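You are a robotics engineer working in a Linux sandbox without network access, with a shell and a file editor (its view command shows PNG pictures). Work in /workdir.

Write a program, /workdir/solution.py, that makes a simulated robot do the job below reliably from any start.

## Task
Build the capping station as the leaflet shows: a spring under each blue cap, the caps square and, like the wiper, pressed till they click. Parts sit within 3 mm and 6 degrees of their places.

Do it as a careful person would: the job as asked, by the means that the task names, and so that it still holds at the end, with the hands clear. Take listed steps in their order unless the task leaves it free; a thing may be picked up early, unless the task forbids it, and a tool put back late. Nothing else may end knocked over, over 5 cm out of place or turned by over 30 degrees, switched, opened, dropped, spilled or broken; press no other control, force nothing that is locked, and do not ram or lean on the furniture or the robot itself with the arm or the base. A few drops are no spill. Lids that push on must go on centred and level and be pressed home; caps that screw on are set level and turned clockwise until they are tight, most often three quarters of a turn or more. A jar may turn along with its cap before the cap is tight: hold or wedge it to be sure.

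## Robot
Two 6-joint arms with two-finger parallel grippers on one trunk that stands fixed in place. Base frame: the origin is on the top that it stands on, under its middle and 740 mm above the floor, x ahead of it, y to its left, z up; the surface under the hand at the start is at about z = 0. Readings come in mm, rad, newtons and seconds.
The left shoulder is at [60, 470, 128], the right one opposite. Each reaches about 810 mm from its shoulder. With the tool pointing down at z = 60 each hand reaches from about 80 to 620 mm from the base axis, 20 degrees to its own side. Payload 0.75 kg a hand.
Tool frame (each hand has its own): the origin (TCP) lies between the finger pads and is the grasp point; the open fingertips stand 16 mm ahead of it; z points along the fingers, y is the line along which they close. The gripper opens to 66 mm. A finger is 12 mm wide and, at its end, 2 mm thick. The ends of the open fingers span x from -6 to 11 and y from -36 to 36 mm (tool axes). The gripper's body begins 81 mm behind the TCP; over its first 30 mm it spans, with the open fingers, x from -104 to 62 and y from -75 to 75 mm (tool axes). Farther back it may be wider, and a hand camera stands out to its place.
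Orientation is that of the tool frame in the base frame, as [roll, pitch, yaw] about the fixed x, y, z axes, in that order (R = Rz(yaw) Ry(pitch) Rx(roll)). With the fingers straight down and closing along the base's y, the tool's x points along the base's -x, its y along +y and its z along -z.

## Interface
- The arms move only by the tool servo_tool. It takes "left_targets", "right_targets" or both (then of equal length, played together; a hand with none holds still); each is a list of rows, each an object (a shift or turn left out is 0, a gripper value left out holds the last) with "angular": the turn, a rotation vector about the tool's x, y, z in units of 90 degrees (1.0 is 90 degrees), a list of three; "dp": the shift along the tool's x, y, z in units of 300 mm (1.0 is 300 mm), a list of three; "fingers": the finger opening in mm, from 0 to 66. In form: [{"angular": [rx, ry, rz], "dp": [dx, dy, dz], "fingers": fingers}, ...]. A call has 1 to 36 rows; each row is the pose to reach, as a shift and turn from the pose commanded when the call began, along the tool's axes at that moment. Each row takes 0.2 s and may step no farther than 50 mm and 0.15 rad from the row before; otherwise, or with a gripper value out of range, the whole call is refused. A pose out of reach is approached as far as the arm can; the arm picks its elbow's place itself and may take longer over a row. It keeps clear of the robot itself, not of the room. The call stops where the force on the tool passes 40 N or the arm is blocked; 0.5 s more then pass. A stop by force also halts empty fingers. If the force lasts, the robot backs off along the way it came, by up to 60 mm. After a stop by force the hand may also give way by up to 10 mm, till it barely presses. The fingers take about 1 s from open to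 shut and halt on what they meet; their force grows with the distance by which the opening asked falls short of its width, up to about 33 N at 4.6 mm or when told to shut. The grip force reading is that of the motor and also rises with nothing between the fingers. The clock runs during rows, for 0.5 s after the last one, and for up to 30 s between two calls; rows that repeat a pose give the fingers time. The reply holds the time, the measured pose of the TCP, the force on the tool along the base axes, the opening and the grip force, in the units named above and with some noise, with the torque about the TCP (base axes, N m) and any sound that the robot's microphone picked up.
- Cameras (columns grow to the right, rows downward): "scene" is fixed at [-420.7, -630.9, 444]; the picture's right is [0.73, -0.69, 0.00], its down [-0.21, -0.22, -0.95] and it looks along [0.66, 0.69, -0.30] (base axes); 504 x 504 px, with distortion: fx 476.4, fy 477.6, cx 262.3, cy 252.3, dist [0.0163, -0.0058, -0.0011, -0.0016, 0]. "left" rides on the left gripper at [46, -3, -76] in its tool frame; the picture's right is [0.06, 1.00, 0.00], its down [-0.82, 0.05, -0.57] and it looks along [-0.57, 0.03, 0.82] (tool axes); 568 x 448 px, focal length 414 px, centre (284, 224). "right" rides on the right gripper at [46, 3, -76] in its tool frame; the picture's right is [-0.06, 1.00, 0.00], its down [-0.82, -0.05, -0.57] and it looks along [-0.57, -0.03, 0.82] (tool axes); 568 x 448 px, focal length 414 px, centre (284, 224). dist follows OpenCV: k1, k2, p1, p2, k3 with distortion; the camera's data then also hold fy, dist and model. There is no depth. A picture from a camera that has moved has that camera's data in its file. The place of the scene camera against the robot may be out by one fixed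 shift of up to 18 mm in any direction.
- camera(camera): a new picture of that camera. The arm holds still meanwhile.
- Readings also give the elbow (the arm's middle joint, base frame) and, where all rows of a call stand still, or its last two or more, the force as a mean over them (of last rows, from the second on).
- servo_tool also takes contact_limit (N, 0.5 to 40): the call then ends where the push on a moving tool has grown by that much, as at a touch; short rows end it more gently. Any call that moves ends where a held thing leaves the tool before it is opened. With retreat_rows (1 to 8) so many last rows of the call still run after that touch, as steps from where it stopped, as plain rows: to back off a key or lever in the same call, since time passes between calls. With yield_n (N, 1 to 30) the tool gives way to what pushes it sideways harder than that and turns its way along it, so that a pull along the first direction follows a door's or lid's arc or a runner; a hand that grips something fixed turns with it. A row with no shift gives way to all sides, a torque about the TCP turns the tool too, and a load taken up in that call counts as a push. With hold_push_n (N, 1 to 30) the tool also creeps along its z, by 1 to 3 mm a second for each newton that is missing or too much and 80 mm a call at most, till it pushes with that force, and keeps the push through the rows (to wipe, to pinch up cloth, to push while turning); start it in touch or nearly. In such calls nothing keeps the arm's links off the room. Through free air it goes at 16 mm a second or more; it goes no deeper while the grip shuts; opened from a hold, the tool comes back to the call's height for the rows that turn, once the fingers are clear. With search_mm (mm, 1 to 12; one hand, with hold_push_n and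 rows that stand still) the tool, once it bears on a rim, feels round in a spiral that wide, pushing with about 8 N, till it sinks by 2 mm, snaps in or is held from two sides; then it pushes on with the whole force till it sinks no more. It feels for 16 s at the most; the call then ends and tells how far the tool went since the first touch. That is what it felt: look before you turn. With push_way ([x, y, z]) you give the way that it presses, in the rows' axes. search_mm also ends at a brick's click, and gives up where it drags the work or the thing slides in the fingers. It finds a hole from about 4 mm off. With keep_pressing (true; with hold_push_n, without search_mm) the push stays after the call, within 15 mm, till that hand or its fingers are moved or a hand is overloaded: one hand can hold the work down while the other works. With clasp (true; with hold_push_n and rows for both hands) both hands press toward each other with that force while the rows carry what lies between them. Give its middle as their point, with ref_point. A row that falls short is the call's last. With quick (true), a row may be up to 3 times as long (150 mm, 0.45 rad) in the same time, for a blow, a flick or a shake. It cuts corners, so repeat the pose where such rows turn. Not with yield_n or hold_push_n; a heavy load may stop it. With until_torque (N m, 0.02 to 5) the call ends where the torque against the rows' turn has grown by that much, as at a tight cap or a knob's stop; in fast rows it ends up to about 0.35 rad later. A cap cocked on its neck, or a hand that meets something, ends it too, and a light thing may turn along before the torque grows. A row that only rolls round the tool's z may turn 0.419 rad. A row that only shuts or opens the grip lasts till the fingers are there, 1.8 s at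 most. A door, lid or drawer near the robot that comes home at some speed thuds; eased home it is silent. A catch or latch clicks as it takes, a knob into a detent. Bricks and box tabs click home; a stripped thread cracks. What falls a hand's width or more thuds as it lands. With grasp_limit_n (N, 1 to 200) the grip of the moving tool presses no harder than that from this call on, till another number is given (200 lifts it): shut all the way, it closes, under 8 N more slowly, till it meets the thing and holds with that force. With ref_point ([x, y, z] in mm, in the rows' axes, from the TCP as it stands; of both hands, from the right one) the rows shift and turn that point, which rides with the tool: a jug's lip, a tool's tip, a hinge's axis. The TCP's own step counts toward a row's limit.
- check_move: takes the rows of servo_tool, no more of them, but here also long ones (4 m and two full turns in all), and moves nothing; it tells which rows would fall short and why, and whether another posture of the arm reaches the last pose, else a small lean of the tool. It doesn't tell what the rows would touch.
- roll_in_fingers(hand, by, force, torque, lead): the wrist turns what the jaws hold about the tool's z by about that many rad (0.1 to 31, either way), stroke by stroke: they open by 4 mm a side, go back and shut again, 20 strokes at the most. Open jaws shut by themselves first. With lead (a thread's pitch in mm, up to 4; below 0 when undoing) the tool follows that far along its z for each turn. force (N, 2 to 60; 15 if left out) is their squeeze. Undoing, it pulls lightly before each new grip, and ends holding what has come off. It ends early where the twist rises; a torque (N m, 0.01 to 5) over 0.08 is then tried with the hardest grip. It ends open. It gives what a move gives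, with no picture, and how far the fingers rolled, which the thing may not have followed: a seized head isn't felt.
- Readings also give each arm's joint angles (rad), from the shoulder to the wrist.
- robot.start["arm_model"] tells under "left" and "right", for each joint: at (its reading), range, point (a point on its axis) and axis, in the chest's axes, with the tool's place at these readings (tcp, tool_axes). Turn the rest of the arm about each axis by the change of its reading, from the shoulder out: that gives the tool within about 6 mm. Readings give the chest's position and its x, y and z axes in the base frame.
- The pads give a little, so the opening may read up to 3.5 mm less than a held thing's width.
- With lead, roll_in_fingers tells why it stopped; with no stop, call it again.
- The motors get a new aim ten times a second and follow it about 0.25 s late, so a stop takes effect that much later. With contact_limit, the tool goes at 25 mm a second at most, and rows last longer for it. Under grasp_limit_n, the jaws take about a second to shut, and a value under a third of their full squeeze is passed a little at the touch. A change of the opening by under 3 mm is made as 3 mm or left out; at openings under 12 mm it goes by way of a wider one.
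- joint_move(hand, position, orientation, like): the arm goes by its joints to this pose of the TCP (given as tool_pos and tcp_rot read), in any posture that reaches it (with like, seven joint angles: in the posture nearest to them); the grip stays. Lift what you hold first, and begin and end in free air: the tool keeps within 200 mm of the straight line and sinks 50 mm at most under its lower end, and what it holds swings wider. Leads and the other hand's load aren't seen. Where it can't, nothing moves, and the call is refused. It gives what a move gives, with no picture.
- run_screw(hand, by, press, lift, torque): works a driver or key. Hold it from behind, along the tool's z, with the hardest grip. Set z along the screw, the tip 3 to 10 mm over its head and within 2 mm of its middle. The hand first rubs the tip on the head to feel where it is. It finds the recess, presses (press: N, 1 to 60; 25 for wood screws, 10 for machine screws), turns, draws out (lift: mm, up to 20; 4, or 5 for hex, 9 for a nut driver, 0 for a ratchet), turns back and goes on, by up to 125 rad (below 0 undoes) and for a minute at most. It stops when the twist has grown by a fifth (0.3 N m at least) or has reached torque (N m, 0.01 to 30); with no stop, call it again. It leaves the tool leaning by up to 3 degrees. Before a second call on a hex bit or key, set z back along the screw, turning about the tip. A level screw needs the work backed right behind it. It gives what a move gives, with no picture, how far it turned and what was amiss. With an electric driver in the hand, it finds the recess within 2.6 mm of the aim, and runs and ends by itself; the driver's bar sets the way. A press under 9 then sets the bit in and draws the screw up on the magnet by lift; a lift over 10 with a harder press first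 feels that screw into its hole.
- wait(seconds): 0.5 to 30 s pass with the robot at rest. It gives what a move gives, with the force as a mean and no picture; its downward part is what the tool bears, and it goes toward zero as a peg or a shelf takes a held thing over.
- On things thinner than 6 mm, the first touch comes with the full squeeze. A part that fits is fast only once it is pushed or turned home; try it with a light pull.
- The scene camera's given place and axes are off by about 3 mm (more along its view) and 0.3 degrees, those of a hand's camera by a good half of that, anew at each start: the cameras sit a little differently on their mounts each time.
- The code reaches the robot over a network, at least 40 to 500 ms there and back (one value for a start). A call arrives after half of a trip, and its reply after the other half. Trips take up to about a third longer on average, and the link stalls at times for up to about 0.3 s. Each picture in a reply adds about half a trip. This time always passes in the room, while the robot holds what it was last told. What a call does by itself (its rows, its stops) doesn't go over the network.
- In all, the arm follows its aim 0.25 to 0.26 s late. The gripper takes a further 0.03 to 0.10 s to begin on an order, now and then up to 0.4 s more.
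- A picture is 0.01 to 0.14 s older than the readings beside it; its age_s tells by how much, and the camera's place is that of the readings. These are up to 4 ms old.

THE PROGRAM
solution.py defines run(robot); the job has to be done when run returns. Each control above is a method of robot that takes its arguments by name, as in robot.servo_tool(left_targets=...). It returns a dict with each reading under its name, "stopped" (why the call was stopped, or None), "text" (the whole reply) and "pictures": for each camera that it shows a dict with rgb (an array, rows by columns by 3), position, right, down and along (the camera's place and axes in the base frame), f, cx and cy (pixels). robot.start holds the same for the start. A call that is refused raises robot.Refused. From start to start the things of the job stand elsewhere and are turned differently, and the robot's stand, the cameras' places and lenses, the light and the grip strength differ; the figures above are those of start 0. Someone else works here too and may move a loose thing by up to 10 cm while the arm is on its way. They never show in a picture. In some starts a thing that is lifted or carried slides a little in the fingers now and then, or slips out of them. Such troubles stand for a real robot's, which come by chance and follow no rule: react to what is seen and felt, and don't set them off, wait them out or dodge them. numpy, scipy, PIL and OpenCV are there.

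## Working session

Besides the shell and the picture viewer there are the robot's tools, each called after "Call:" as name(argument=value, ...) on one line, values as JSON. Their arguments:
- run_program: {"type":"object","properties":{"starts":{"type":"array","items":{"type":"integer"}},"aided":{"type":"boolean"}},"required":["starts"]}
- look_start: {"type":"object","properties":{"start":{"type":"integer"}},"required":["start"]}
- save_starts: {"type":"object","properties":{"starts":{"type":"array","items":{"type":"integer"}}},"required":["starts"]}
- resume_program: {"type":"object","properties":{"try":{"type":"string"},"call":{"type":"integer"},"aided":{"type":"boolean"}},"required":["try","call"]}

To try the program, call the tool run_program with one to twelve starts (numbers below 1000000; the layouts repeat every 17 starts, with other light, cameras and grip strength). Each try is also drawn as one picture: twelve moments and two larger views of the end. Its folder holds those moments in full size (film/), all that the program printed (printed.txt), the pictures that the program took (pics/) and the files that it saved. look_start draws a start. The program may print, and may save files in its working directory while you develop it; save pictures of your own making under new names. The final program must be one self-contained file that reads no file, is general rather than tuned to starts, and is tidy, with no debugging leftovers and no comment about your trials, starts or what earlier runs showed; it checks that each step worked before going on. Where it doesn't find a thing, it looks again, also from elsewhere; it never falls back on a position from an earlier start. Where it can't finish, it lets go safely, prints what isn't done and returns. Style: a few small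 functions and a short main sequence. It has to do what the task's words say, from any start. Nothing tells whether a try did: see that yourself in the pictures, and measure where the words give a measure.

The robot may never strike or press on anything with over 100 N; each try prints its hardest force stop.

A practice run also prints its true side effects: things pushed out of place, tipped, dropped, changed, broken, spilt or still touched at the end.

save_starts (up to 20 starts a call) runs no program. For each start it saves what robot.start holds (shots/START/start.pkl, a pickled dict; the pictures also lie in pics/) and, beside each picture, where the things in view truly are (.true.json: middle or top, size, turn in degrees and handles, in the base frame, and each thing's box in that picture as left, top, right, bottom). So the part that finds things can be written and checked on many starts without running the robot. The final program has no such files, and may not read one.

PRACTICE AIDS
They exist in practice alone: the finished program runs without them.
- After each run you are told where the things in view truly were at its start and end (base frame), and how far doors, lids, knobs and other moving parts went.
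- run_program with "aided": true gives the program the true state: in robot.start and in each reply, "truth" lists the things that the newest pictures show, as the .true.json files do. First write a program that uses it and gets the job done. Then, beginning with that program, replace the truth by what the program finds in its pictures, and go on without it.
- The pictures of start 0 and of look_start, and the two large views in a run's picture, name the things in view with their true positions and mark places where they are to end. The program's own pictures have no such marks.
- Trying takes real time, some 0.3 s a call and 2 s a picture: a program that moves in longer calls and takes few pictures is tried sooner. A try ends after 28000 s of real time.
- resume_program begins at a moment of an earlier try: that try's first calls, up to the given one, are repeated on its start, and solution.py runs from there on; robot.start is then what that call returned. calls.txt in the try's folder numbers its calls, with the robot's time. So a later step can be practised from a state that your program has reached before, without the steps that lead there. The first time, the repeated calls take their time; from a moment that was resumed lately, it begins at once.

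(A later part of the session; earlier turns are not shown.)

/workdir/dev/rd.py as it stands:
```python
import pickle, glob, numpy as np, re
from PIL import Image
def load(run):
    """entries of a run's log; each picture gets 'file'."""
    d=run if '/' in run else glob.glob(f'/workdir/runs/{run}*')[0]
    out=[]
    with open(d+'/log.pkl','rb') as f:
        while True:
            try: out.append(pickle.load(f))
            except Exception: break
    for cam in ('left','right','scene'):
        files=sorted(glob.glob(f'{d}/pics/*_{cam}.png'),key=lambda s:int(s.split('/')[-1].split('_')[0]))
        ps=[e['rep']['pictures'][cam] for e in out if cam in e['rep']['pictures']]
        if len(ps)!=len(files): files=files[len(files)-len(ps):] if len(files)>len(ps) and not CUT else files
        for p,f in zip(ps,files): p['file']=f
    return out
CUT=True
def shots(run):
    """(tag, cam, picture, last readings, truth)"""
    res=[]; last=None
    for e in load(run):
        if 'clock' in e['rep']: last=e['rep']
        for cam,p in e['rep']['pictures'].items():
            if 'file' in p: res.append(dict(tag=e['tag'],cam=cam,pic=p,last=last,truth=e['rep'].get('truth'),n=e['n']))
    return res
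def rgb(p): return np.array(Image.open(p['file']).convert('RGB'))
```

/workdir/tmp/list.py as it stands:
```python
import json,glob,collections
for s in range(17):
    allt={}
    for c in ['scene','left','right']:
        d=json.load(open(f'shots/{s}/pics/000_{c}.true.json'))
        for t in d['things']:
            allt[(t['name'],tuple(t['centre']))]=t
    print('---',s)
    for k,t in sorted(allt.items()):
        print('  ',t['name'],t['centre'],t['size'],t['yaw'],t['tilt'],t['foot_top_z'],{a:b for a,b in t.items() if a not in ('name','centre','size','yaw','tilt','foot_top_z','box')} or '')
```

```bash
cd /workdir; cat dev/ba_plate.py dev/exp1.py dev/exp3.py; ls runs/004_start0 runs/004_start0/pics | head -80; python tmp/list.py
```

```text
import sys; sys.path.insert(0,'/workdir/dev')
import rd,pickle; from kin import *; from vis0 import *
from PIL import Image
np.set_printoptions(precision=2,suppress=True,linewidth=200)
par=dict(PX=127.2,PY=255.2,PZ=6,DX=99,DY=223.4,DZ=10,tx=8,ty=82,tZ=28.6,tX=62.7,tY=46.6,tw=3,sx=8,sy=38,sZ=19,sX=47,sY=19,sw=3.1,
 p1x=12,p1y=9,p2x=12,p2y=-97,cr=7,cz=18.2,pr=3,pz=36.2,gx=-28,gy=-44,gr=3,gz=28.1,mx=-35,my=-90.7,mr=12.2,mz0=17,mz=33.7,lx=-57,ly=55,lX=10.2,lY=80,
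 scx=55.4,scy=119.6,scr=3.5,scz=7.4,rx=46.5,rX=7,rY=1.5,rz=14,ry=-92,rp=20,wx=-30,wy=-74.5,wz=16,bx=-35,by=-107,bs=7,bz=32,P0=0.)
FIX='DZ tx ty sy p1x p1y p2x p2y gx gy wx wy wz bz'.split()
def build(p):
    g=type('P',(),p)
    pr=[box(0,0,0,g.PZ,g.PX,g.PY,lines='t'),box(0,0,g.PZ,g.DZ,g.DX,g.DY),*walls(g.tx,g.ty,g.DZ,g.tZ,g.tX,g.tY,g.tw),*walls(g.sx,g.sy,g.DZ,g.sZ,g.sX,g.sY,g.sw),
        disc(g.p1x,g.p1y,g.DZ,g.cz,g.cr),disc(g.p2x,g.p2y,g.DZ,g.cz,g.cr),disc(g.p1x,g.p1y,g.cz,g.pz,g.pr),disc(g.p2x,g.p2y,g.cz,g.pz,g.pr),disc(g.gx,g.gy,g.DZ,g.gz,g.gr),
        disc(g.mx,g.my,g.mz0,g.mz,g.mr),box(g.lx,g.ly,g.PZ,g.PZ+.3,g.lX,g.lY,False,'t'),disc(g.wx,g.wy,g.DZ,g.wz,11,lines=''),box(g.bx,g.by,g.DZ,g.bz,g.bs,g.bs,lines='v')]
    pr+=[disc(a*g.scx,b*g.scy,g.PZ,g.scz,g.scr,False,'t') for a in(1,-1) for b in(1,-1)]
    pr+=[box(g.rx,g.ry+k*g.rp,g.DZ,g.rz,g.rX,g.rY,lines='t') for k in range(8)]
    return Shape(pr,2.5)
def fmask(rgb,cam):
    m=np.zeros(rgb.shape[:2],np.uint8)
    L=[(0,448),(0,178),(143,120),(153,160),(60,448)]; R=[(568,448),(568,195),(421,135),(409,178),(520,448)]
    if cam=='right': L=[(0,448),(0,185),(148,134),(160,178),(70,448)]; R=[(568,448),(568,170),(413,118),(408,160),(515,448)]
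    cv2.fillPoly(m,[np.array(L),np.array(R)],1); return cv2.dilate(m,np.ones((9,9)))
if __name__=='__main__':
    S=[s for s in rd.shots('004') if s['tag']=='plate']
    W=T([277.5,25.7,0]); corr={'left':([6,2,0],[2.8,-1.5,-3.3]),'right':([2,1,0],[-4,-5.5,7.3])}
    sh=build(par); V=[]
    for s in S:
        rgb=rd.rgb(s['pic']); img=prep(rgb); mask=fmask(rgb,s['cam']); C=cam_of(s['pic']); c=corr[s['cam']]
        C=T(C[:3,3]+c[0],rot(np.radians(c[1]))@C[:3,:3]); best=(None,-1)
        for d in [(0,0,0),(7,0,0),(-7,0,0),(0,7,0),(0,-7,0),(7,7,0),(-7,7,0),(7,-7,0),(-7,-7,0)]:
            r=fit(img,sh,inv(C)@W@T(d),[10,10,10,.05,.05,.05],(24,16,8,4),mask)
            if r[1]>best[1]: best=r
        V.append(dict(s=s,rgb=rgb,img=img,mask=mask,M=best[0])); print(round(best[1],2),end=' ')
    names=[n for n in par if n not in FIX]
    for it in range(8):
        sh=build(par); shs=[build({**par,n:par[n]+1e-3}) for n in names]; H=np.eye(len(names))*.5; b=np.zeros(len(names)); sc=[]
        for v in V:
            v['M'],score,I=fit(v['img'],sh,v['M'],[10,10,10,.05,.05,.05],(6,4) if it<4 else (3,),v['mask']); sc.append(score); M=v['M']; eye=inv(M)[:3,3]
            P=I['P']; pc=apply(M,P); r=((I['hit']-project(pc))*I['nrm']).sum(1); w=I['val']*np.exp(-.5*(r/(2 if it<4 else 1))**2)
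            a=np.c_[I['nrm'],-(I['nrm']*pc[:,:2]).sum(1)/pc[:,2]]*F/pc[:,2:]@M[:3,:3]; Jc=np.c_[a,np.cross(P,a)]
            P0=sh.samples(eye)[0]; Jp=[]
            for s2 in shs:
                P2=s2.samples(eye)[0]
                Jp.append(((P2-P0)[I['idx']]/1e-3*a).sum(1) if len(P2)==len(P0) else 0*r)
            Jp=np.array(Jp).T; A=np.linalg.inv((Jc.T*w)@Jc); Bm=(Jp.T*w)@Jc
            H+=(Jp.T*w)@Jp-Bm@A@Bm.T; b+=Jp.T@(w*r)-Bm@A@(Jc.T@(w*r)); v['I']=I; v['r']=r
        x=np.linalg.solve(H,b)
        for n,d in zip(names,x): par[n]+=d
        print('\n',it,np.mean(sc),abs(x).max(),end='')
    print({k:round(float(v),2) for k,v in par.items()}); print(np.array(sc))
    pickle.dump((par,[(v['s'],v['M']) for v in V]),open('tmp/plate.pkl','wb'))
    sh=build(par)
    Image.fromarray(np.vstack([np.hstack([draw(V[i]['rgb'],sh,V[i]['M'],2,V[i]['mask'])[60:800,120:1020] for i in row]) for row in ((3,9),(17,22))])).save('tmp/a.png')
def run(robot):
    robot=Logged(robot); b=B(robot)
    T={}
    for t in robot.start['truth']: T.setdefault(t['name'],[]).append(t)
    def shot(h,p,R,tag,f=None):
        robot.tag=tag; b.move(h,p,R,f); robot.camera(camera=h)
    b.move('right',[300,-420,200],DOWN)
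    # plate, left arm
    for p,R in [([270,20,170],Ry(10)@DOWN),([200,0,160],DOWN),([200,70,90],DOWN),([240,70,85],DOWN),([270,60,85],Ry(25)@DOWN),([250,0,85],Ry(25)@DOWN),([220,0,80],DOWN),
                ([270,90,90],Rz(-45)@DOWN),([270,130,90],Rz(-90)@DOWN),([270,50,85],Rz(-90)@DOWN),([270,0,85],Rz(-90)@DOWN),([280,140,170],Rz(-90)@DOWN),([270,60,120],DOWN),([270,20,85],Rz(90)@DOWN),([270,60,85],Rz(90)@DOWN),([270,60,120],DOWN)]:
        shot('left',p,R,'plate')
    # left parts
    for name,yaws in [('nozzle wiper',[-40,5,50]),('spittoon funnel',[-26,19,64]),('cap spring',[0,60])]:
        t=T[name][0]; c=np.array(t['centre']); top=t['foot_top_z'][1]
        b.move('left',[c[0],c[1],130],Rz(yaws[0])@DOWN)
        for y in yaws:
            R=Rz(y)@DOWN
            shot('left',np.array([c[0],c[1],top+42])+R[:,0]*22,R,name)
        R=Rz(yaws[0])@Ry(30)@DOWN
        shot('left',np.array([c[0],c[1],top+42]),R,name)
        R=Rz(yaws[0])@Ry(-25)@DOWN
        shot('left',np.array([c[0],c[1],top+35])+Rz(yaws[0])@[-55,0,0],R,name)
        b.move('left',[c[0],c[1],130],DOWN)
    b.move('left',[300,400,200],DOWN)
    b.move('right',[270,-100,170],DOWN)
    for p,R in [([200,-20,160],DOWN),([200,-70,90],DOWN),([240,-70,85],DOWN),([270,-60,85],Ry(25)@DOWN),([270,-90,90],Rz(45)@DOWN),([270,-140,90],Rz(90)@DOWN),([270,-60,85],Rz(90)@DOWN),([270,0,85],Rz(90)@DOWN),([280,-140,170],Rz(90)@DOWN),([270,-60,120],DOWN),([270,-20,85],Rz(-90)@DOWN),([270,-60,85],Rz(-90)@DOWN),([270,-60,120],DOWN)]:
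        shot('right',p,R,'plate')
    for name,k,yaws in [('nozzle cap',3,[-78,-33,12]),('lift gear',0,[20,60])]:
        t=T[name][k]; c=np.array(t['centre']); top=t['foot_top_z'][1]
        b.move('right',[c[0]+30,c[1],130],Rz(yaws[0])@DOWN)
        for y in yaws:
            R=Rz(y)@DOWN
            shot('right',np.array([c[0],c[1],top+38])+R[:,0]*18,R,name)
        R=Rz(yaws[0])@Ry(30)@DOWN
        shot('right',np.array([c[0],c[1],top+42]),R,name)
        if k:
          for y in (yaws[0],yaws[2]):
            R=Rz(y)@Ry(-25)@DOWN
            shot('right',np.array([c[0],c[1],top+30])+Rz(y)@[-50,0,0],R,name)
        b.move('right',[c[0]+30,c[1],130],DOWN)
    b.move('right',[300,-300,200],DOWN)
    robot.camera(camera='scene')
def run(robot):
    np.set_printoptions(precision=1,suppress=True,linewidth=200)
    robot=Logged(robot); b=B(robot); h='right'
    b.move('left',[300,350,200],DOWN)
    R=Rz(90)@DOWN
    b.move(h,[270,-60,150],R,0); b.move(h,[270,-60,90],R,0)
    a=A(b,h); a.sync(); rng=np.random.default_rng(0)
    f=np.array([3.5,11,8,3,3,3])*1e-3
    def err(G):
        M=pose(b.last,h); return '%.1f/%.1f/%.1f'%(np.linalg.norm((G-M)[:2,3]),(M-G)[2,3],np.degrees(np.linalg.norm(rvec(G[:3,:3]@M[:3,:3].T))))
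    for mode in ('int','play','dither','dither2','redo'):
        robot.tag=mode
        for trial in range(5):
            G=T(np.array([270,-50,90])+rng.uniform(-15,15,3),R@rot(rng.uniform(-.03,.03,3))); out=[]; s=np.zeros(6)
            for it in range(7):
                q=a.q(); qg=a.k.ik(G,q); d=qg-q
                if mode=='int': a.send([a.qc+d/2,a.qc+d] if it==0 else [a.qc+d])
                elif mode=='play':
                    if it==0: s=np.sign(d); a.send([a.qc+d/2,a.qc+d])
                    else:
                        mv=abs(d)>np.array([.5,.7,.7,1.5,1.5,2])*1e-3
                        s2=np.where(mv,np.sign(d),s); c=a.qc+d*mv+(s2-s)*f*.8; s=s2; a.send([c])
                elif mode in('dither','dither2'):
                    c=a.qc+d*(1 if it==0 else .8); am=(2.5,-2.1,1.7,-1.4,1.1,-.8,.5,0) if mode=='dither' else (2,2,-1.6,-1.6,1.3,1.3,-1,-1,.7,.7,0)
                    a.send([(a.qc+c)/2]+[c+k*f*[1,1,-1,1,1,1] for k in am])
                elif mode=='redo':
                    c=a.qc+d; v=f*[1,-1,1,1,-1,1]
                    a.send([(a.qc+c)/2,c+3*v,c+3*v,c+2*v,c+v,c+.4*v,c])
                out.append(err(G))
            print(mode,' '.join(out))
runs/004_start0:
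calls.txt
film
film.png
log.pkl
pics
printed.txt
solution.py

runs/004_start0/pics:
000_left.json
000_left.png
000_right.json
000_right.png
000_scene.json
000_scene.png
003_left.json
003_left.png
006_left.json
006_left.png
008_left.json
008_left.png
010_left.json
010_left.png
013_left.json
013_left.png
015_left.json
015_left.png
017_left.json
017_left.png
020_left.json
020_left.png
022_left.json
022_left.png
024_left.json
024_left.png
027_left.json
027_left.png
029_left.json
029_left.png
032_left.json
032_left.png
034_left.json
034_left.png
037_left.json
037_left.png
039_left.json
039_left.png
043_left.json
043_left.png
045_left.json
045_left.png
048_left.json
048_left.png
050_left.json
050_left.png
053_left.json
053_left.png
058_left.json
058_left.png
060_left.json
060_left.png
063_left.json
063_left.png
065_left.json
065_left.png
068_left.json
068_left.png
073_left.json
073_left.png
075_left.json
075_left.png
078_left.json
078_left.png
080_left.json
080_left.png
086_right.json
086_right.png
089_right.json
089_right.png
--- 0
   cap sled [84.0, 102.0, 17.0] [124.0, 40.0, 34.0] -99.0 0 [0.0, 34.0] 
   cap spring [255.0, -128.0, 8.0] [12.0, 12.0, 15.0] -20.0 0 [0.0, 15.0] 
   cap spring [264.0, 204.0, 8.0] [12.0, 12.0, 15.0] 101.0 0 [0.0, 15.0] 
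   cap spring [365.0, -93.0, 8.0] [12.0, 12.0, 15.0] 170.0 0 [0.0, 15.0] 
   cap spring [423.0, -57.0, 8.0] [12.0, 12.0, 15.0] 28.0 0 [0.0, 15.0] 
   lift gear [144.0, -7.0, 11.0] [36.0, 36.0, 22.0] -115.0 0 [0.0, 22.0] 
   nozzle cap [222.0, -195.0, 9.0] [18.0, 28.0, 17.0] -78.0 0 [0.0, 17.0] 
   nozzle cap [288.0, -259.0, 9.0] [18.0, 28.0, 17.0] 89.0 0 [0.0, 17.0] 
   nozzle cap [427.0, -114.0, 9.0] [18.0, 28.0, 17.0] 60.0 0 [0.0, 17.0] 
   nozzle cap [507.0, -270.0, 9.0] [18.0, 28.0, 17.0] 34.0 0 [0.0, 17.0] 
   nozzle wiper [342.0, 280.0, 16.0] [12.0, 40.0, 32.0] 140.0 0 [0.0, 32.0] 
   peg strip [375.0, -255.0, 8.0] [180.0, 36.0, 16.0] -90.0 0 [0.0, 16.0] 
   spittoon funnel [127.0, 322.0, 15.0] [47.0, 63.0, 30.0] 64.0 0 [0.0, 30.0] 
   station leaflet [619.0, 59.0, 133.0] [420.0, 193.0, 265.0] -87.0 0 [0.0, 265.0] 
   waste ink pad [435.0, 43.0, 17.0] [40.0, 56.0, 34.0] -146.0 0 [0.0, 34.0] 
--- 1
   cap sled [211.0, 279.0, 17.0] [124.0, 40.0, 34.0] -176.0 0 [0.0, 34.0] 
   cap spring [96.0, -182.0, 8.0] [12.0, 12.0, 15.0] 66.0 0 [0.0, 15.0] 
   cap spring [164.0, -101.0, 8.0] [12.0, 12.0, 15.0] -95.0 0 [0.0, 15.0] 
   cap spring [341.0, 54.0, 14.0] [12.0, 12.0, 15.0] -75.0 0 [6.0, 21.0] 
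   lift gear [414.0, -32.0, 11.0] [36.0, 36.0, 22.0] 115.0 0 [0.0, 22.0] 
   nozzle cap [42.0, -260.0, 9.0] [18.0, 28.0, 17.0] 116.0 0 [0.0, 17.0] 
   nozzle cap [320.0, -164.0, 9.0] [18.0, 28.0, 17.0] -41.0 0 [0.0, 17.0] 
   nozzle cap [459.0, 143.0, 9.0] [18.0, 28.0, 17.0] -58.0 0 [0.0, 17.0] 
   nozzle wiper [436.0, 411.0, 16.0] [12.0, 40.0, 32.0] 81.0 0 [0.0, 32.0] 
   peg strip [375.0, -255.0, 8.0] [180.0, 36.0, 16.0] -90.0 0 [0.0, 16.0] 
   spittoon funnel [398.0, 265.0, 15.0] [47.0, 63.0, 30.0] 72.0 0 [0.0, 30.0] 
   station leaflet [614.0, -77.0, 133.0] [420.0, 193.0, 265.0] -91.0 0 [0.0, 265.0] 
   waste ink pad [105.0, 26.0, 17.0] [40.0, 56.0, 34.0] 138.0 0 [0.0, 34.0] 
--- 2
   cap sled [359.0, 242.0, 17.0] [124.0, 40.0, 34.0] 68.0 0 [0.0, 34.0] 
   cap spring [93.0, -62.0, 8.0] [12.0, 12.0, 15.0] 109.0 0 [0.0, 15.0] 
   cap spring [159.0, -126.0, 8.0] [12.0, 12.0, 15.0] -139.0 0 [0.0, 15.0] 
   cap spring [308.0, 32.0, 18.0] [12.0, 12.0, 15.0] -138.0 0 [10.0, 25.0] 
   cap spring [475.0, -304.0, 8.0] [12.0, 12.0, 15.0] 129.0 0 [0.0, 15.0] 
   lift gear [433.0, -60.0, 11.0] [36.0, 36.0, 22.0] 149.0 0 [0.0, 22.0] 
   nozzle cap [290.0, -382.0, 9.0] [18.0, 28.0, 17.0] 157.0 0 [0.0, 17.0] 
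   nozzle cap [378.0, -130.0, 9.0] [18.0, 28.0, 17.0] 125.0 0 [0.0, 17.0] 
   nozzle cap [425.0, -190.0, 9.0] [18.0, 28.0, 17.0] -154.0 0 [0.0, 17.0] 
   nozzle cap [524.0, -202.0, 9.0] [18.0, 28.0, 17.0] 165.0 0 [0.0, 17.0] 
   nozzle wiper [235.0, 436.0, 16.0] [12.0, 40.0, 32.0] -95.0 0 [0.0, 32.0] 
   peg strip [375.0, -255.0, 8.0] [180.0, 36.0, 16.0] -90.0 0 [0.0, 16.0] 
   spittoon funnel [240.0, 224.0, 15.0] [47.0, 63.0, 30.0] 106.0 0 [0.0, 30.0] 
   station leaflet [626.0, 57.0, 133.0] [420.0, 193.0, 265.0] -88.0 0 [0.0, 265.0] 
   waste ink pad [337.0, 447.0, 17.0] [40.0, 56.0, 34.0] 144.0 0 [0.0, 34.0] 
--- 3
   cap sled [442.0, 358.0, 17.0] [124.0, 40.0, 34.0] 97.0 0 [0.0, 34.0] 
   cap spring [327.0, 110.0, 8.0] [12.0, 12.0, 15.0] 93.0 0 [0.0, 15.0] 
   cap spring [353.0, -102.0, 8.0] [12.0, 12.0, 15.0] -159.0 0 [0.0, 15.0] 
   cap spring [369.0, -16.0, 8.0] [12.0, 12.0, 15.0] 97.0 0 [0.0, 15.0] 
   lift gear [106.0, -61.0, 11.0] [36.0, 36.0, 22.0] -157.0 0 [0.0, 22.0] 
   nozzle cap [142.0, -119.0, 9.0] [18.0, 28.0, 17.0] -173.0 0 [0.0, 17.0] 
   nozzle cap [231.0, -151.0, 9.0] [18.0, 28.0, 17.0] 93.0 0 [0.0, 17.0] 
   nozzle cap [337.0, 27.0, 9.0] [18.0, 28.0, 17.0] 97.0 0 [0.0, 17.0] 
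   nozzle cap [389.0, -279.0, 9.0] [18.0, 28.0, 17.0] 14.0 0 [0.0, 17.0] 
   nozzle wiper [202.0, 232.0, 16.0] [12.0, 40.0, 32.0] 7.0 0 [0.0, 32.0] 
   peg strip [325.0, -255.0, 8.0] [180.0, 36.0, 16.0] -90.0 0 [0.0, 16.0] 
   spittoon funnel [37.0, 99.0, 15.0] [47.0, 63.0, 30.0] 123.0 0 [0.0, 30.0] 
   station leaflet [554.0, -16.0, 133.0] [420.0, 193.0, 265.0] -85.0 0 [0.0, 265.0] 
   waste ink pad [28.0, 198.0, 17.0] [40.0, 56.0, 34.0] -146.0 0 [0.0, 34.0] 
--- 4
   cap sled [429.0, 315.0, 17.0] [124.0, 40.0, 34.0] -144.0 0 [0.0, 34.0] 
   cap spring [205.0, -131.0, 8.0] [12.0, 12.0, 15.0] 93.0 0 [0.0, 15.0] 
   cap spring [291.0, -280.0, 8.0] [12.0, 12.0, 15.0] 11.0 0 [0.0, 15.0] 
   cap spring [481.0, -70.0, 8.0] [12.0, 12.0, 15.0] -162.0 0 [0.0, 15.0] 
   cap spring [482.0, -185.0, 8.0] [12.0, 12.0, 15.0] 165.0 0 [0.0, 15.0] 
   lift gear [265.0, -149.0, 11.0] [36.0, 36.0, 22.0] -72.0 0 [0.0, 22.0] 
   nozzle cap [318.0, -335.0, 9.0] [18.0, 28.0, 17.0] -18.0 0 [0.0, 17.0] 
   nozzle cap [355.0, -427.0, 9.0] [18.0, 28.0, 17.0] 40.0 0 [0.0, 17.0] 
   nozzle cap [441.0, -260.0, 9.0] [18.0, 28.0, 17.0] 151.0 0 [0.0, 17.0] 
   nozzle wiper [363.0, 206.0, 16.0] [12.0, 40.0, 32.0] -61.0 0 [0.0, 32.0] 
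   peg strip [375.0, -255.0, 8.0] [180.0, 36.0, 16.0] -90.0 0 [0.0, 16.0] 
   spittoon funnel [178.0, 331.0, 15.0] [47.0, 63.0, 30.0] -172.0 0 [0.0, 30.0] 
   station leaflet [615.0, 0.0, 133.0] [420.0, 193.0, 265.0] -92.0 0 [0.0, 265.0] 
   waste ink pad [440.0, 111.0, 17.0] [40.0, 56.0, 34.0] 161.0 0 [0.0, 34.0] 
--- 5
   cap sled [356.0, 405.0, 17.0] [124.0, 40.0, 34.0] -92.0 0 [0.0, 34.0] 
   cap spring [60.0, -244.0, 8.0] [12.0, 12.0, 15.0] -124.0 0 [0.0, 15.0] 
   cap spring [77.0, -349.0, 8.0] [12.0, 12.0, 15.0] -162.0 0 [0.0, 15.0] 
   cap spring [213.0, 91.0, 18.0] [12.0, 12.0, 15.0] -144.0 0 [10.0, 25.0] 
   cap spring [237.0, -89.0, 8.0] [12.0, 12.0, 15.0] 58.0 0 [0.0, 15.0] 
   lift gear [190.0, -238.0, 11.0] [36.0, 36.0, 22.0] 53.0 0 [0.0, 22.0] 
   nozzle cap [282.0, 95.0, 9.0] [18.0, 28.0, 17.0] 125.0 0 [0.0, 17.0] 
   nozzle cap [351.0, -18.0, 9.0] [18.0, 28.0, 17.0] -1.0 0 [0.0, 17.0] 
   nozzle cap [413.0, -170.0, 9.0] [18.0, 28.0, 17.0] 171.0 0 [0.0, 17.0] 
   nozzle cap [414.0, -234.0, 9.0] [18.0, 28.0, 17.0] 71.0 0 [0.0, 17.0] 
   nozzle wiper [318.0, 214.0, 16.0] [12.0, 40.0, 32.0] -174.0 0 [0.0, 32.0] 
   peg strip [275.0, -205.0, 8.0] [180.0, 36.0, 16.0] -90.0 0 [0.0, 16.0] 
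   spittoon funnel [264.0, 508.0, 15.0] [47.0, 63.0, 30.0] 169.0 0 [0.0, 30.0] 
   station leaflet [535.0, 147.0, 133.0] [420.0, 193.0, 265.0] -90.0 0 [0.0, 265.0] 
   waste ink pad [254.0, 335.0, 17.0] [40.0, 56.0, 34.0] 121.0 0 [0.0, 34.0] 
--- 6
   cap sled [377.0, 270.0, 17.0] [124.0, 40.0, 34.0] 70.0 0 [0.0, 34.0] 
   cap spring [217.0, -136.0, 14.0] [12.0, 12.0, 15.0] 33.0 0 [6.0, 21.0] 
   cap spring [395.0, -170.0, 8.0] [12.0, 12.0, 15.0] 11.0 0 [0.0, 15.0] 
   cap spring [487.0, -206.0, 8.0] [12.0, 12.0, 15.0] 29.0 0 [0.0, 15.0] 
   lift gear [415.0, -85.0, 11.0] [36.0, 36.0, 22.0] 157.0 0 [0.0, 22.0] 
   nozzle cap [225.0, -261.0, 9.0] [18.0, 28.0, 17.0] -62.0 0 [0.0, 17.0] 
   nozzle cap [279.0, -306.0, 9.0] [18.0, 28.0, 17.0] 101.0 0 [0.0, 17.0] 
   nozzle cap [326.0, -386.0, 9.0] [18.0, 28.0, 17.0] 116.0 0 [0.0, 17.0] 
   nozzle wiper [286.0, 185.0, 16.0] [12.0, 40.0, 32.0] -40.0 0 [0.0, 32.0] 
   peg strip [375.0, -305.0, 8.0] [180.0, 36.0, 16.0] -90.0 0 [0.0, 16.0] 
   spittoon funnel [93.0, 63.0, 15.0] [47.0, 63.0, 30.0] -34.0 0 [0.0, 30.0] 
   station leaflet [624.0, 22.0, 133.0] [420.0, 193.0, 265.0] -91.0 0 [0.0, 265.0] 
   waste ink pad [413.0, 62.0, 17.0] [40.0, 56.0, 34.0] 133.0 0 [0.0, 34.0] 
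--- 7
   cap sled [503.0, 300.0, 17.0] [124.0, 40.0, 34.0] -158.0 0 [0.0, 34.0] 
   cap spring [171.0, -151.0, 8.0] [12.0, 12.0, 15.0] -165.0 0 [0.0, 15.0] 
   cap spring [207.0, 5.0, 8.0] [12.0, 12.0, 15.0] -55.0 0 [0.0, 15.0] 
   cap spring [310.0, -150.0, 8.0] [12.0, 12.0, 15.0] -166.0 0 [0.0, 15.0] 
   cap spring [353.0, -32.0, 8.0] [12.0, 12.0, 15.0] 141.0 0 [0.0, 15.0] 
   lift gear [383.0, -100.0, 11.0] [36.0, 36.0, 22.0] -87.0 0 [0.0, 22.0] 
   nozzle cap [188.0, -194.0, 9.0] [18.0, 28.0, 17.0] 125.0 0 [0.0, 17.0] 
   nozzle cap [221.0, -287.0, 9.0] [18.0, 28.0, 17.0] -154.0 0 [0.0, 17.0] 
   nozzle cap [244.0, -347.0, 9.0] [18.0, 28.0, 17.0] 87.0 0 [0.0, 17.0] 
   nozzle cap [381.0, 92.0, 9.0] [18.0, 28.0, 17.0] -12.0 0 [0.0, 17.0] 
   nozzle wiper [348.0, 303.0, 16.0] [12.0, 40.0, 32.0] -47.0 0 [0.0, 32.0] 
   peg strip [375.0, -255.0, 8.0] [180.0, 36.0, 16.0] -90.0 0 [0.0, 16.0] 
   spittoon funnel [79.0, 208.0, 15.0] [47.0, 63.0, 30.0] -62.0 0 [0.0, 30.0] 
   station leaflet [540.0, -96.0, 133.0] [420.0, 193.0, 265.0] -83.0 0 [0.0, 265.0] 
   waste ink pad [133.0, 317.0, 17.0] [40.0, 56.0, 34.0] -163.0 0 [0.0, 34.0] 
--- 8
   cap sled [423.0, 32.0, 17.0] [124.0, 40.0, 34.0] 51.0 0 [0.0, 34.0] 
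   cap spring [196.0, -386.0, 8.0] [12.0, 12.0, 15.0] -77.0 0 [0.0, 15.0] 
   cap spring [323.0, -306.0, 8.0] [12.0, 12.0, 15.0] -13.0 0 [0.0, 15.0] 
   cap spring [556.0, -325.0, 8.0] [12.0, 12.0, 15.0] -9.0 0 [0.0, 15.0] 
   lift gear [146.0, -164.0, 11.0] [36.0, 36.0, 22.0] 4.0 0 [0.0, 22.0] 
   nozzle cap [90.0, -332.0, 9.0] [18.0, 28.0, 17.0] -23.0 0 [0.0, 17.0] 
   nozzle cap [283.0, -175.0, 9.0] [18.0, 28.0, 17.0] -179.0 0 [0.0, 17.0] 
   nozzle cap [335.0, -448.0, 9.0] [18.0, 28.0, 17.0] -91.0 0 [0.0, 17.0] 
   nozzle cap [467.0, -133.0, 9.0] [18.0, 28.0, 17.0] 153.0 0 [0.0, 17.0] 
   nozzle wiper [422.0, 262.0, 16.0] [12.0, 40.0, 32.0] -125.0 0 [0.0, 32.0] 
   peg strip [375.0, -255.0, 8.0] [180.0, 36.0, 16.0] -90.0 0 [0.0, 16.0] 
   spittoon funnel [87.0, 167.0, 15.0] [47.0, 63.0, 30.0] -118.0 0 [0.0, 30.0] 
   waste ink pad [409.0, 185.0, 17.0] [40.0, 56.0, 34.0] -13.0 0 [0.0, 34.0] 
--- 9
   cap sled [315.0, 404.0, 17.0] [124.0, 40.0, 34.0] 60.0 0 [0.0, 34.0] 
   cap spring [136.0, -97.0, 8.0] [12.0, 12.0, 15.0] 99.0 0 [0.0, 15.0] 
   cap spring [341.0, -162.0, 8.0] [12.0, 12.0, 15.0] -66.0 0 [0.0, 15.0] 
   cap spring [389.0, -55.0, 8.0] [12.0, 12.0, 15.0] 69.0 0 [0.0, 15.0] 
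   lift gear [410.0, -247.0, 11.0] [36.0, 36.0, 22.0] 73.0 0 [0.0, 22.0] 
   nozzle cap [148.0, -289.0, 9.0] [18.0, 28.0, 17.0] 25.0 0 [0.0, 17.0] 
   nozzle cap [187.0, -244.0, 9.0] [18.0, 28.0, 17.0] -174.0 0 [0.0, 17.0] 
   nozzle cap [250.0, -274.0, 9.0] [18.0, 28.0, 17.0] -79.0 0 [0.0, 17.0] 
   nozzle cap [436.0, -91.0, 9.0] [18.0, 28.0, 17.0] -131.0 0 [0.0, 17.0] 
   nozzle wiper [294.0, 265.0, 16.0] [12.0, 40.0, 32.0] -53.0 0 [0.0, 32.0] 
   peg strip [325.0, -305.0, 8.0] [180.0, 36.0, 16.0] -90.0 0 [0.0, 16.0] 
   spittoon funnel [386.0, 118.0, 15.0] [47.0, 63.0, 30.0] -107.0 0 [0.0, 30.0] 
   station leaflet [578.0, -53.0, 133.0] [420.0, 193.0, 265.0] -92.0 0 [0.0, 265.0] 
   waste ink pad [371.0, 19.0, 17.0] [40.0, 56.0, 34.0] -28.0 0 [0.0, 34.0] 
--- 10
   cap sled [423.0, 401.0, 17.0] [124.0, 40.0, 34.0] 143.0 0 [0.0, 34.0] 
   cap spring [273.0, -229.0, 8.0] [12.0, 12.0, 15.0] 65.0 0 [0.0, 15.0] 
   cap spring [387.0, 43.0, 8.0] [12.0, 12.0, 15.0] 64.0 0 [0.0, 15.0] 
   cap spring [401.0, -265.0, 6.0] [12.0, 12.0, 15.0] -141.0 90 [-2.0, 13.0] 
   nozzle cap [218.0, -297.0, 9.0] [18.0, 28.0, 17.0] -85.0 0 [0.0, 17.0] 
   nozzle cap [231.0, -101.0, 9.0] [18.0, 28.0, 17.0] -29.0 0 [0.0, 17.0] 
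   nozzle cap [317.0, -381.0, 9.0] [18.0, 28.0, 17.0] -83.0 0 [0.0, 17.0] 
   nozzle cap [402.0, 131.0, 9.0] [18.0, 28.0, 17.0] 75.0 0 [0.0, 17.0] 
   nozzle wiper [443.0, 34.0, 16.0] [12.0, 40.0, 32.0] -172.0 0 [0.0, 32.0] 
   peg strip [394.0, -209.0, 8.0] [180.0, 36.0, 16.0] -55.0 0 [0.0, 16.0] 
   spittoon funnel [107.0, 293.0, 15.0] [47.0, 63.0, 30.0] 109.0 0 [0.0, 30.0] 
   station leaflet [603.0, 99.0, 133.0] [420.0, 193.0, 265.0] -86.0 0 [0.0, 265.0] 
   waste ink pad [333.0, 298.0, 17.0] [40.0, 56.0, 34.0] -82.0 0 [0.0, 34.0] 
--- 11
   cap sled [389.0, 262.0, 17.0] [124.0, 40.0, 34.0] -85.0 0 [0.0, 34.0] 
   cap spring [286.0, -41.0, 18.0] [12.0, 12.0, 15.0] -131.0 0 [10.0, 25.0] 
   cap spring [320.0, -163.0, 8.0] [12.0, 12.0, 15.0] 40.0 0 [0.0, 15.0] 
   cap spring [382.0, 42.0, 8.0] [12.0, 12.0, 15.0] -17.0 0 [0.0, 15.0] 
   cap spring [427.0, -404.0, 8.0] [12.0, 12.0, 15.0] -175.0 0 [0.0, 15.0] 
   lift gear [192.0, -230.0, 11.0] [36.0, 36.0, 22.0] -20.0 0 [0.0, 22.0] 
   nozzle cap [203.0, -400.0, 9.0] [18.0, 28.0, 17.0] -125.0 0 [0.0, 17.0] 
   nozzle cap [246.0, -199.0, 9.0] [18.0, 28.0, 17.0] -176.0 0 [0.0, 17.0] 
   nozzle cap [271.0, -354.0, 9.0] [18.0, 28.0, 17.0] -173.0 0 [0.0, 17.0] 
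   nozzle cap [288.0, -234.0, 9.0] [18.0, 28.0, 17.0] -20.0 0 [0.0, 17.0] 
   peg strip [375.0, -255.0, 8.0] [180.0, 36.0, 16.0] -90.0 0 [0.0, 16.0] 
   spittoon funnel [408.0, 426.0, 15.0] [47.0, 63.0, 30.0] 13.0 0 [0.0, 30.0] 
--- 12
   cap sled [435.0, 149.0, 17.0] [124.0, 40.0, 34.0] 88.0 0 [0.0, 34.0] 
   cap spring [278.0, -75.0, 8.0] [12.0, 12.0, 15.0] -167.0 0 [0.0, 15.0] 
   cap spring [368.0, -396.0, 8.0] [12.0, 12.0, 15.0] 32.0 0 [0.0, 15.0] 
   cap spring [421.0, -33.0, 8.0] [12.0, 12.0, 15.0] 158.0 0 [0.0, 15.0] 
   lift gear [302.0, -234.0, 11.0] [36.0, 36.0, 22.0] -107.0 0 [0.0, 22.0] 
   nozzle cap [250.0, -116.0, 9.0] [18.0, 28.0, 17.0] -26.0 0 [0.0, 17.0] 
   nozzle cap [366.0, -86.0, 9.0] [18.0, 28.0, 17.0] 80.0 0 [0.0, 17.0] 
   nozzle cap [377.0, 114.0, 9.0] [18.0, 28.0, 17.0] 161.0 0 [0.0, 17.0] 
   nozzle cap [448.0, -96.0, 9.0] [18.0, 28.0, 17.0] 49.0 0 [0.0, 17.0] 
   nozzle wiper [458.0, 273.0, 16.0] [12.0, 40.0, 32.0] -75.0 0 [0.0, 32.0] 
   peg strip [375.0, -205.0, 8.0] [180.0, 36.0, 16.0] -90.0 0 [0.0, 16.0] 
   spittoon funnel [81.0, 178.0, 15.0] [47.0, 63.0, 30.0] 120.0 0 [0.0, 30.0] 
   station leaflet [601.0, 70.0, 133.0] [420.0, 193.0, 265.0] -91.0 0 [0.0, 265.0] 
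   waste ink pad [128.0, 286.0, 17.0] [40.0, 56.0, 34.0] -131.0 0 [0.0, 34.0] 
--- 13
   cap sled [287.0, 280.0, 17.0] [124.0, 40.0, 34.0] 179.0 0 [0.0, 34.0] 
   cap spring [169.0, -42.0, 8.0] [12.0, 12.0, 15.0] -114.0 0 [0.0, 15.0] 
   cap spring [408.0, 108.0, 8.0] [12.0, 12.0, 15.0] 142.0 0 [0.0, 15.0] 
   cap spring [435.0, -276.0, 8.0] [12.0, 12.0, 15.0] -108.0 0 [0.0, 15.0] 
   lift gear [201.0, -163.0, 11.0] [36.0, 36.0, 22.0] 31.0 0 [0.0, 22.0] 
   nozzle cap [32.0, -190.0, 9.0] [18.0, 28.0, 17.0] 100.0 0 [0.0, 17.0] 
   nozzle cap [443.0, -77.0, 9.0] [18.0, 28.0, 17.0] 73.0 0 [0.0, 17.0] 
   nozzle cap [445.0, -165.0, 9.0] [18.0, 28.0, 17.0] -122.0 0 [0.0, 17.0] 
   nozzle wiper [432.0, 24.0, 16.0] [12.0, 40.0, 32.0] -30.0 0 [0.0, 32.0] 
   peg strip [375.0, -255.0, 8.0] [180.0, 36.0, 16.0] -90.0 0 [0.0, 16.0] 
   spittoon funnel [418.0, 185.0, 15.0] [47.0, 63.0, 30.0] -51.0 0 [0.0, 30.0] 
   station leaflet [607.0, -20.0, 133.0] [420.0, 193.0, 265.0] -95.0 0 [0.0, 265.0] 
   waste ink pad [188.0, 374.0, 17.0] [40.0, 56.0, 34.0] -15.0 0 [0.0, 34.0] 
--- 14
   cap sled [392.0, 322.0, 17.0] [124.0, 40.0, 34.0] 161.0 0 [0.0, 34.0] 
   cap spring [306.0, -56.0, 18.0] [12.0, 12.0, 15.0] -145.0 0 [10.0, 25.0] 
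   cap spring [357.0, -300.0, 8.0] [12.0, 12.0, 15.0] 14.0 0 [0.0, 15.0] 
   cap spring [434.0, -223.0, 6.0] [12.0, 12.0, 15.0] 101.0 90 [-2.0, 13.0] 
   nozzle cap [207.0, -216.0, 9.0] [18.0, 28.0, 17.0] -59.0 0 [0.0, 17.0] 
   nozzle cap [248.0, -153.0, 9.0] [18.0, 28.0, 17.0] 44.0 0 [0.0, 17.0] 
   nozzle cap [303.0, -168.0, 9.0] [18.0, 28.0, 17.0] -59.0 0 [0.0, 17.0] 
   nozzle cap [414.0, -415.0, 9.0] [18.0, 28.0, 17.0] 128.0 0 [0.0, 17.0] 
   peg strip [453.0, -189.0, 8.0] [180.0, 36.0, 16.0] -71.0 0 [0.0, 16.0] 
   spittoon funnel [262.0, 226.0, 15.0] [47.0, 63.0, 30.0] 167.0 0 [0.0, 30.0] 
   station leaflet [624.0, 29.0, 133.0] [420.0, 193.0, 265.0] -90.0 0 [0.0, 265.0] 
   waste ink pad [390.0, 117.0, 17.0] [40.0, 56.0, 34.0] 2.0 0 [0.0, 34.0] 
--- 15
   cap sled [218.0, 235.0, 17.0] [124.0, 40.0, 34.0] -72.0 0 [0.0, 34.0] 
   cap spring [195.0, -119.0, 8.0] [12.0, 12.0, 15.0] 120.0 0 [0.0, 15.0] 
   cap spring [438.0, -20.0, 8.0] [12.0, 12.0, 15.0] -139.0 0 [0.0, 15.0] 
   cap spring [475.0, -131.0, 8.0] [12.0, 12.0, 15.0] 139.0 0 [0.0, 15.0] 
   lift gear [380.0, -112.0, 11.0] [36.0, 36.0, 22.0] -148.0 0 [0.0, 22.0] 
   nozzle cap [82.0, -179.0, 9.0] [18.0, 28.0, 17.0] -154.0 0 [0.0, 17.0] 
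   nozzle cap [88.0, -268.0, 9.0] [18.0, 28.0, 17.0] 71.0 0 [0.0, 17.0] 
   nozzle cap [176.0, -306.0, 9.0] [18.0, 28.0, 17.0] -42.0 0 [0.0, 17.0] 
   nozzle cap [436.0, -354.0, 9.0] [18.0, 28.0, 17.0] 63.0 0 [0.0, 17.0] 
   nozzle wiper [485.0, 331.0, 16.0] [12.0, 40.0, 32.0] 17.0 0 [0.0, 32.0] 
   peg strip [375.0, -255.0, 8.0] [180.0, 36.0, 16.0] -90.0 0 [0.0, 16.0] 
   spittoon funnel [86.0, 293.0, 15.0] [47.0, 63.0, 30.0] 111.0 0 [0.0, 30.0] 
   waste ink pad [442.0, 122.0, 17.0] [40.0, 56.0, 34.0] 23.0 0 [0.0, 34.0] 
--- 16
   cap sled [347.0, 307.0, 17.0] [124.0, 40.0, 34.0] 89.0 0 [0.0, 34.0] 
   cap spring [277.0, -44.0, 14.0] [12.0, 12.0, 15.0] 108.0 0 [6.0, 21.0] 
   cap spring [371.0, -35.0, 8.0] [12.0, 12.0, 15.0] 173.0 0 [0.0, 15.0] 
   cap spring [420.0, -188.0, 8.0] [12.0, 12.0, 15.0] -99.0 0 [0.0, 15.0] 
   nozzle cap [398.0, 49.0, 9.0] [18.0, 28.0, 17.0] -54.0 0 [0.0, 17.0] 
   nozzle cap [428.0, -233.0, 9.0] [18.0, 28.0, 17.0] -30.0 0 [0.0, 17.0] 
   nozzle cap [455.0, -19.0, 9.0] [18.0, 28.0, 17.0] 164.0 0 [0.0, 17.0] 
   nozzle cap [509.0, -343.0, 9.0] [18.0, 28.0, 17.0] 4.0 0 [0.0, 17.0] 
   nozzle wiper [272.0, 382.0, 16.0] [12.0, 40.0, 32.0] -22.0 0 [0.0, 32.0] 
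   peg strip [375.0, -205.0, 8.0] [180.0, 36.0, 16.0] -90.0 0 [0.0, 16.0] 
   spittoon funnel [160.0, 300.0, 15.0] [47.0, 63.0, 30.0] -45.0 0 [0.0, 30.0] 
   station leaflet [597.0, 54.0, 133.0] [420.0, 193.0, 265.0] -92.0 0 [0.0, 265.0] 
   waste ink pad [433.0, 419.0, 17.0] [40.0, 56.0, 34.0] 140.0 0 [0.0, 34.0] 
```

View /workdir/start0/pics/000_scene.png

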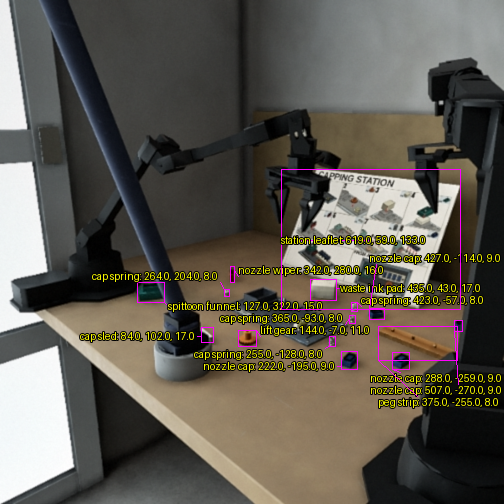

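View /workdir/tmp/lefts0.png

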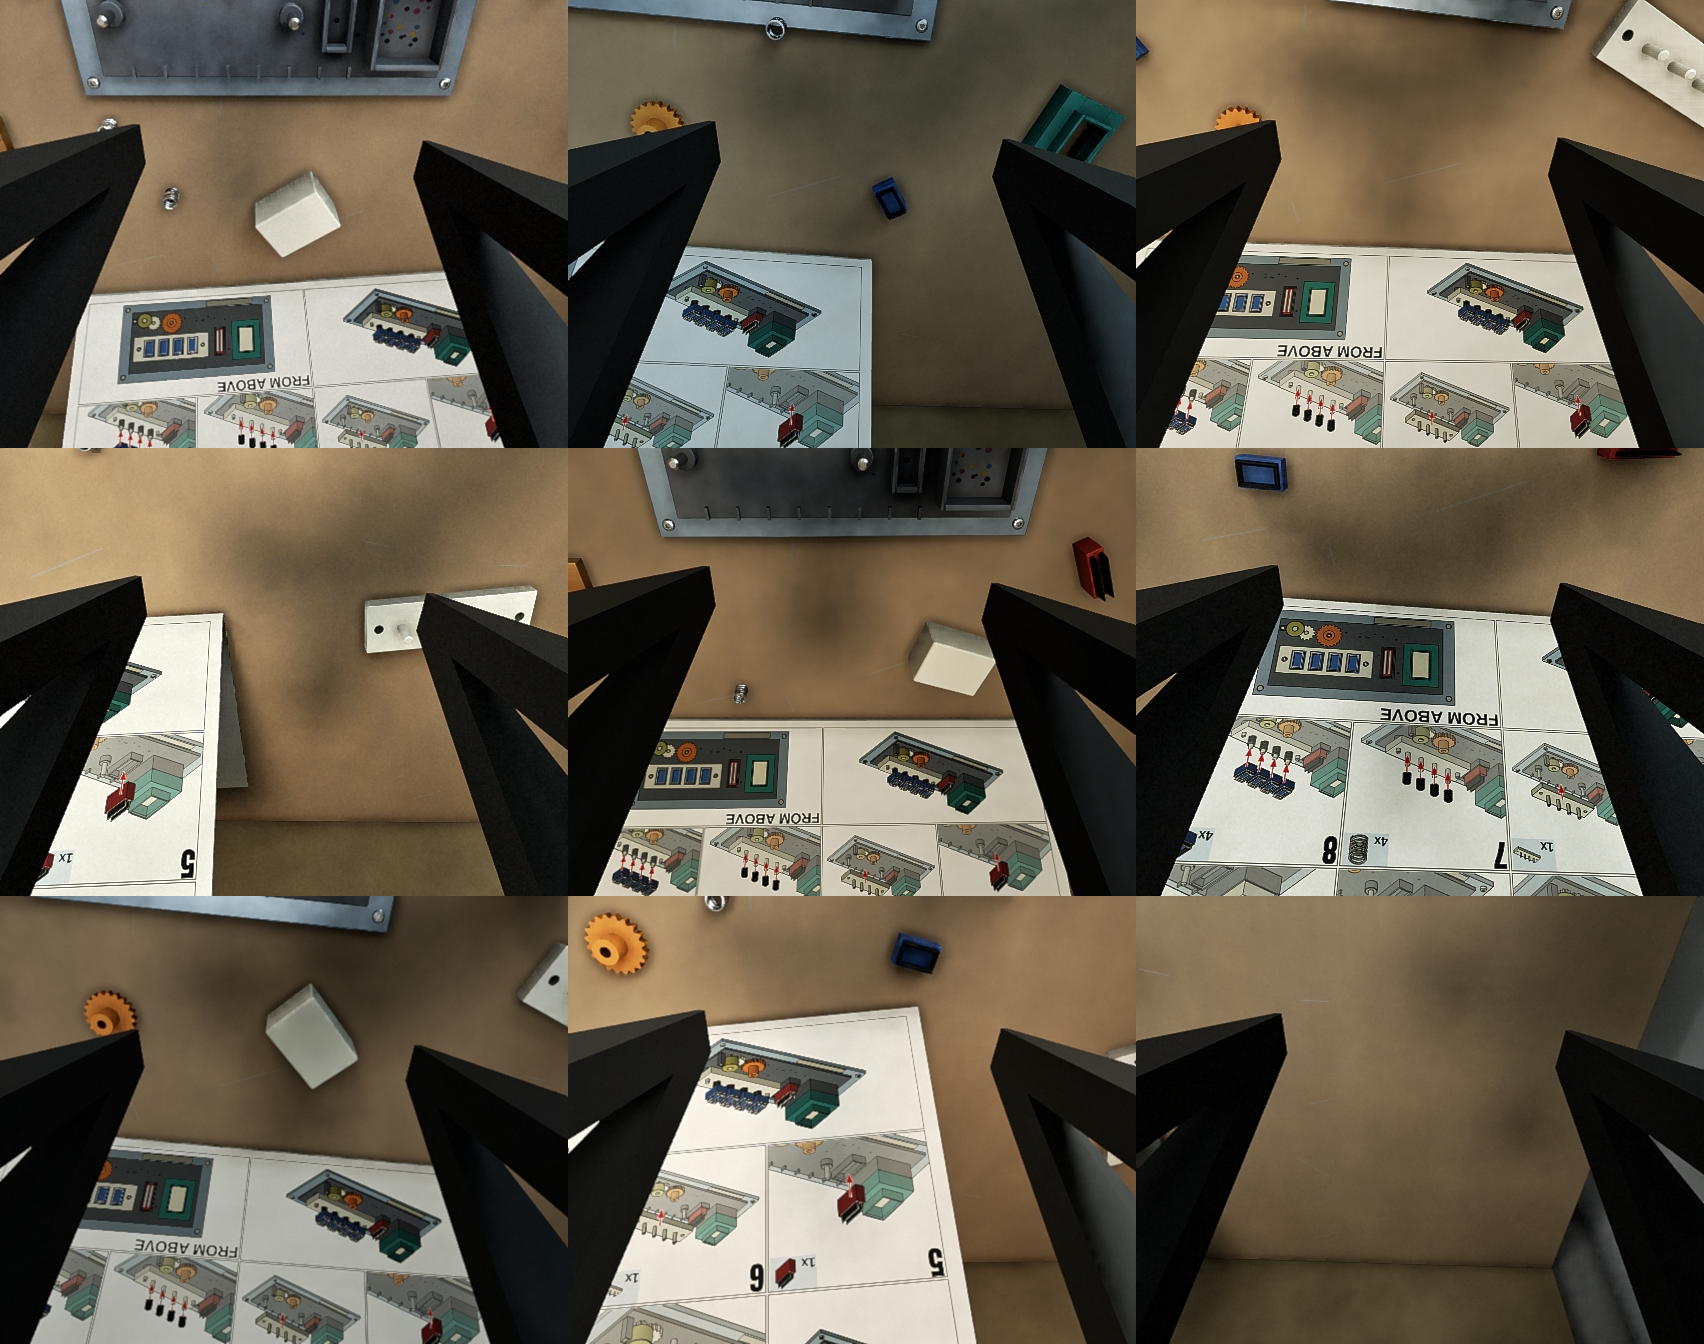

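```bash
cd /workdir; cat > tmp/crops.py <<'E'
import sys; sys.path.insert(0,'/workdir/dev')
import rd,numpy as np,cv2
from PIL import Image
S=[s for s in rd.shots('004') if s['tag'] not in ('plate',None) and s['cam']!='scene']
print([(s['tag'],s['pic']['file'].split('/')[-1]) for s in S])
ims=[(255*(rd.rgb(s['pic'])/255.)**.7).astype(np.uint8)[0:340,114:454][::-1,::-1] for s in S]
while len(ims)%5: ims.append(0*ims[0])
Image.fromarray(np.vstack([np.hstack(ims[i:i+5]) for i in range(0,len(ims),5)])).save('tmp/a.png')
E
python tmp/crops.py
```

```text
[('nozzle wiper', '043_left.png'), ('nozzle wiper', '045_left.png'), ('nozzle wiper', '048_left.png'), ('nozzle wiper', '050_left.png'), ('nozzle wiper', '053_left.png'), ('spittoon funnel', '058_left.png'), ('spittoon funnel', '060_left.png'), ('spittoon funnel', '063_left.png'), ('spittoon funnel', '065_left.png'), ('spittoon funnel', '068_left.png'), ('cap spring', '073_left.png'), ('cap spring', '075_left.png'), ('cap spring', '078_left.png'), ('cap spring', '080_left.png'), ('nozzle cap', '118_right.png'), ('nozzle cap', '121_right.png'), ('nozzle cap', '123_right.png'), ('nozzle cap', '125_right.png'), ('nozzle cap', '128_right.png'), ('nozzle cap', '130_right.png'), ('lift gear', '135_right.png'), ('lift gear', '137_right.png'), ('lift gear', '139_right.png')]
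```

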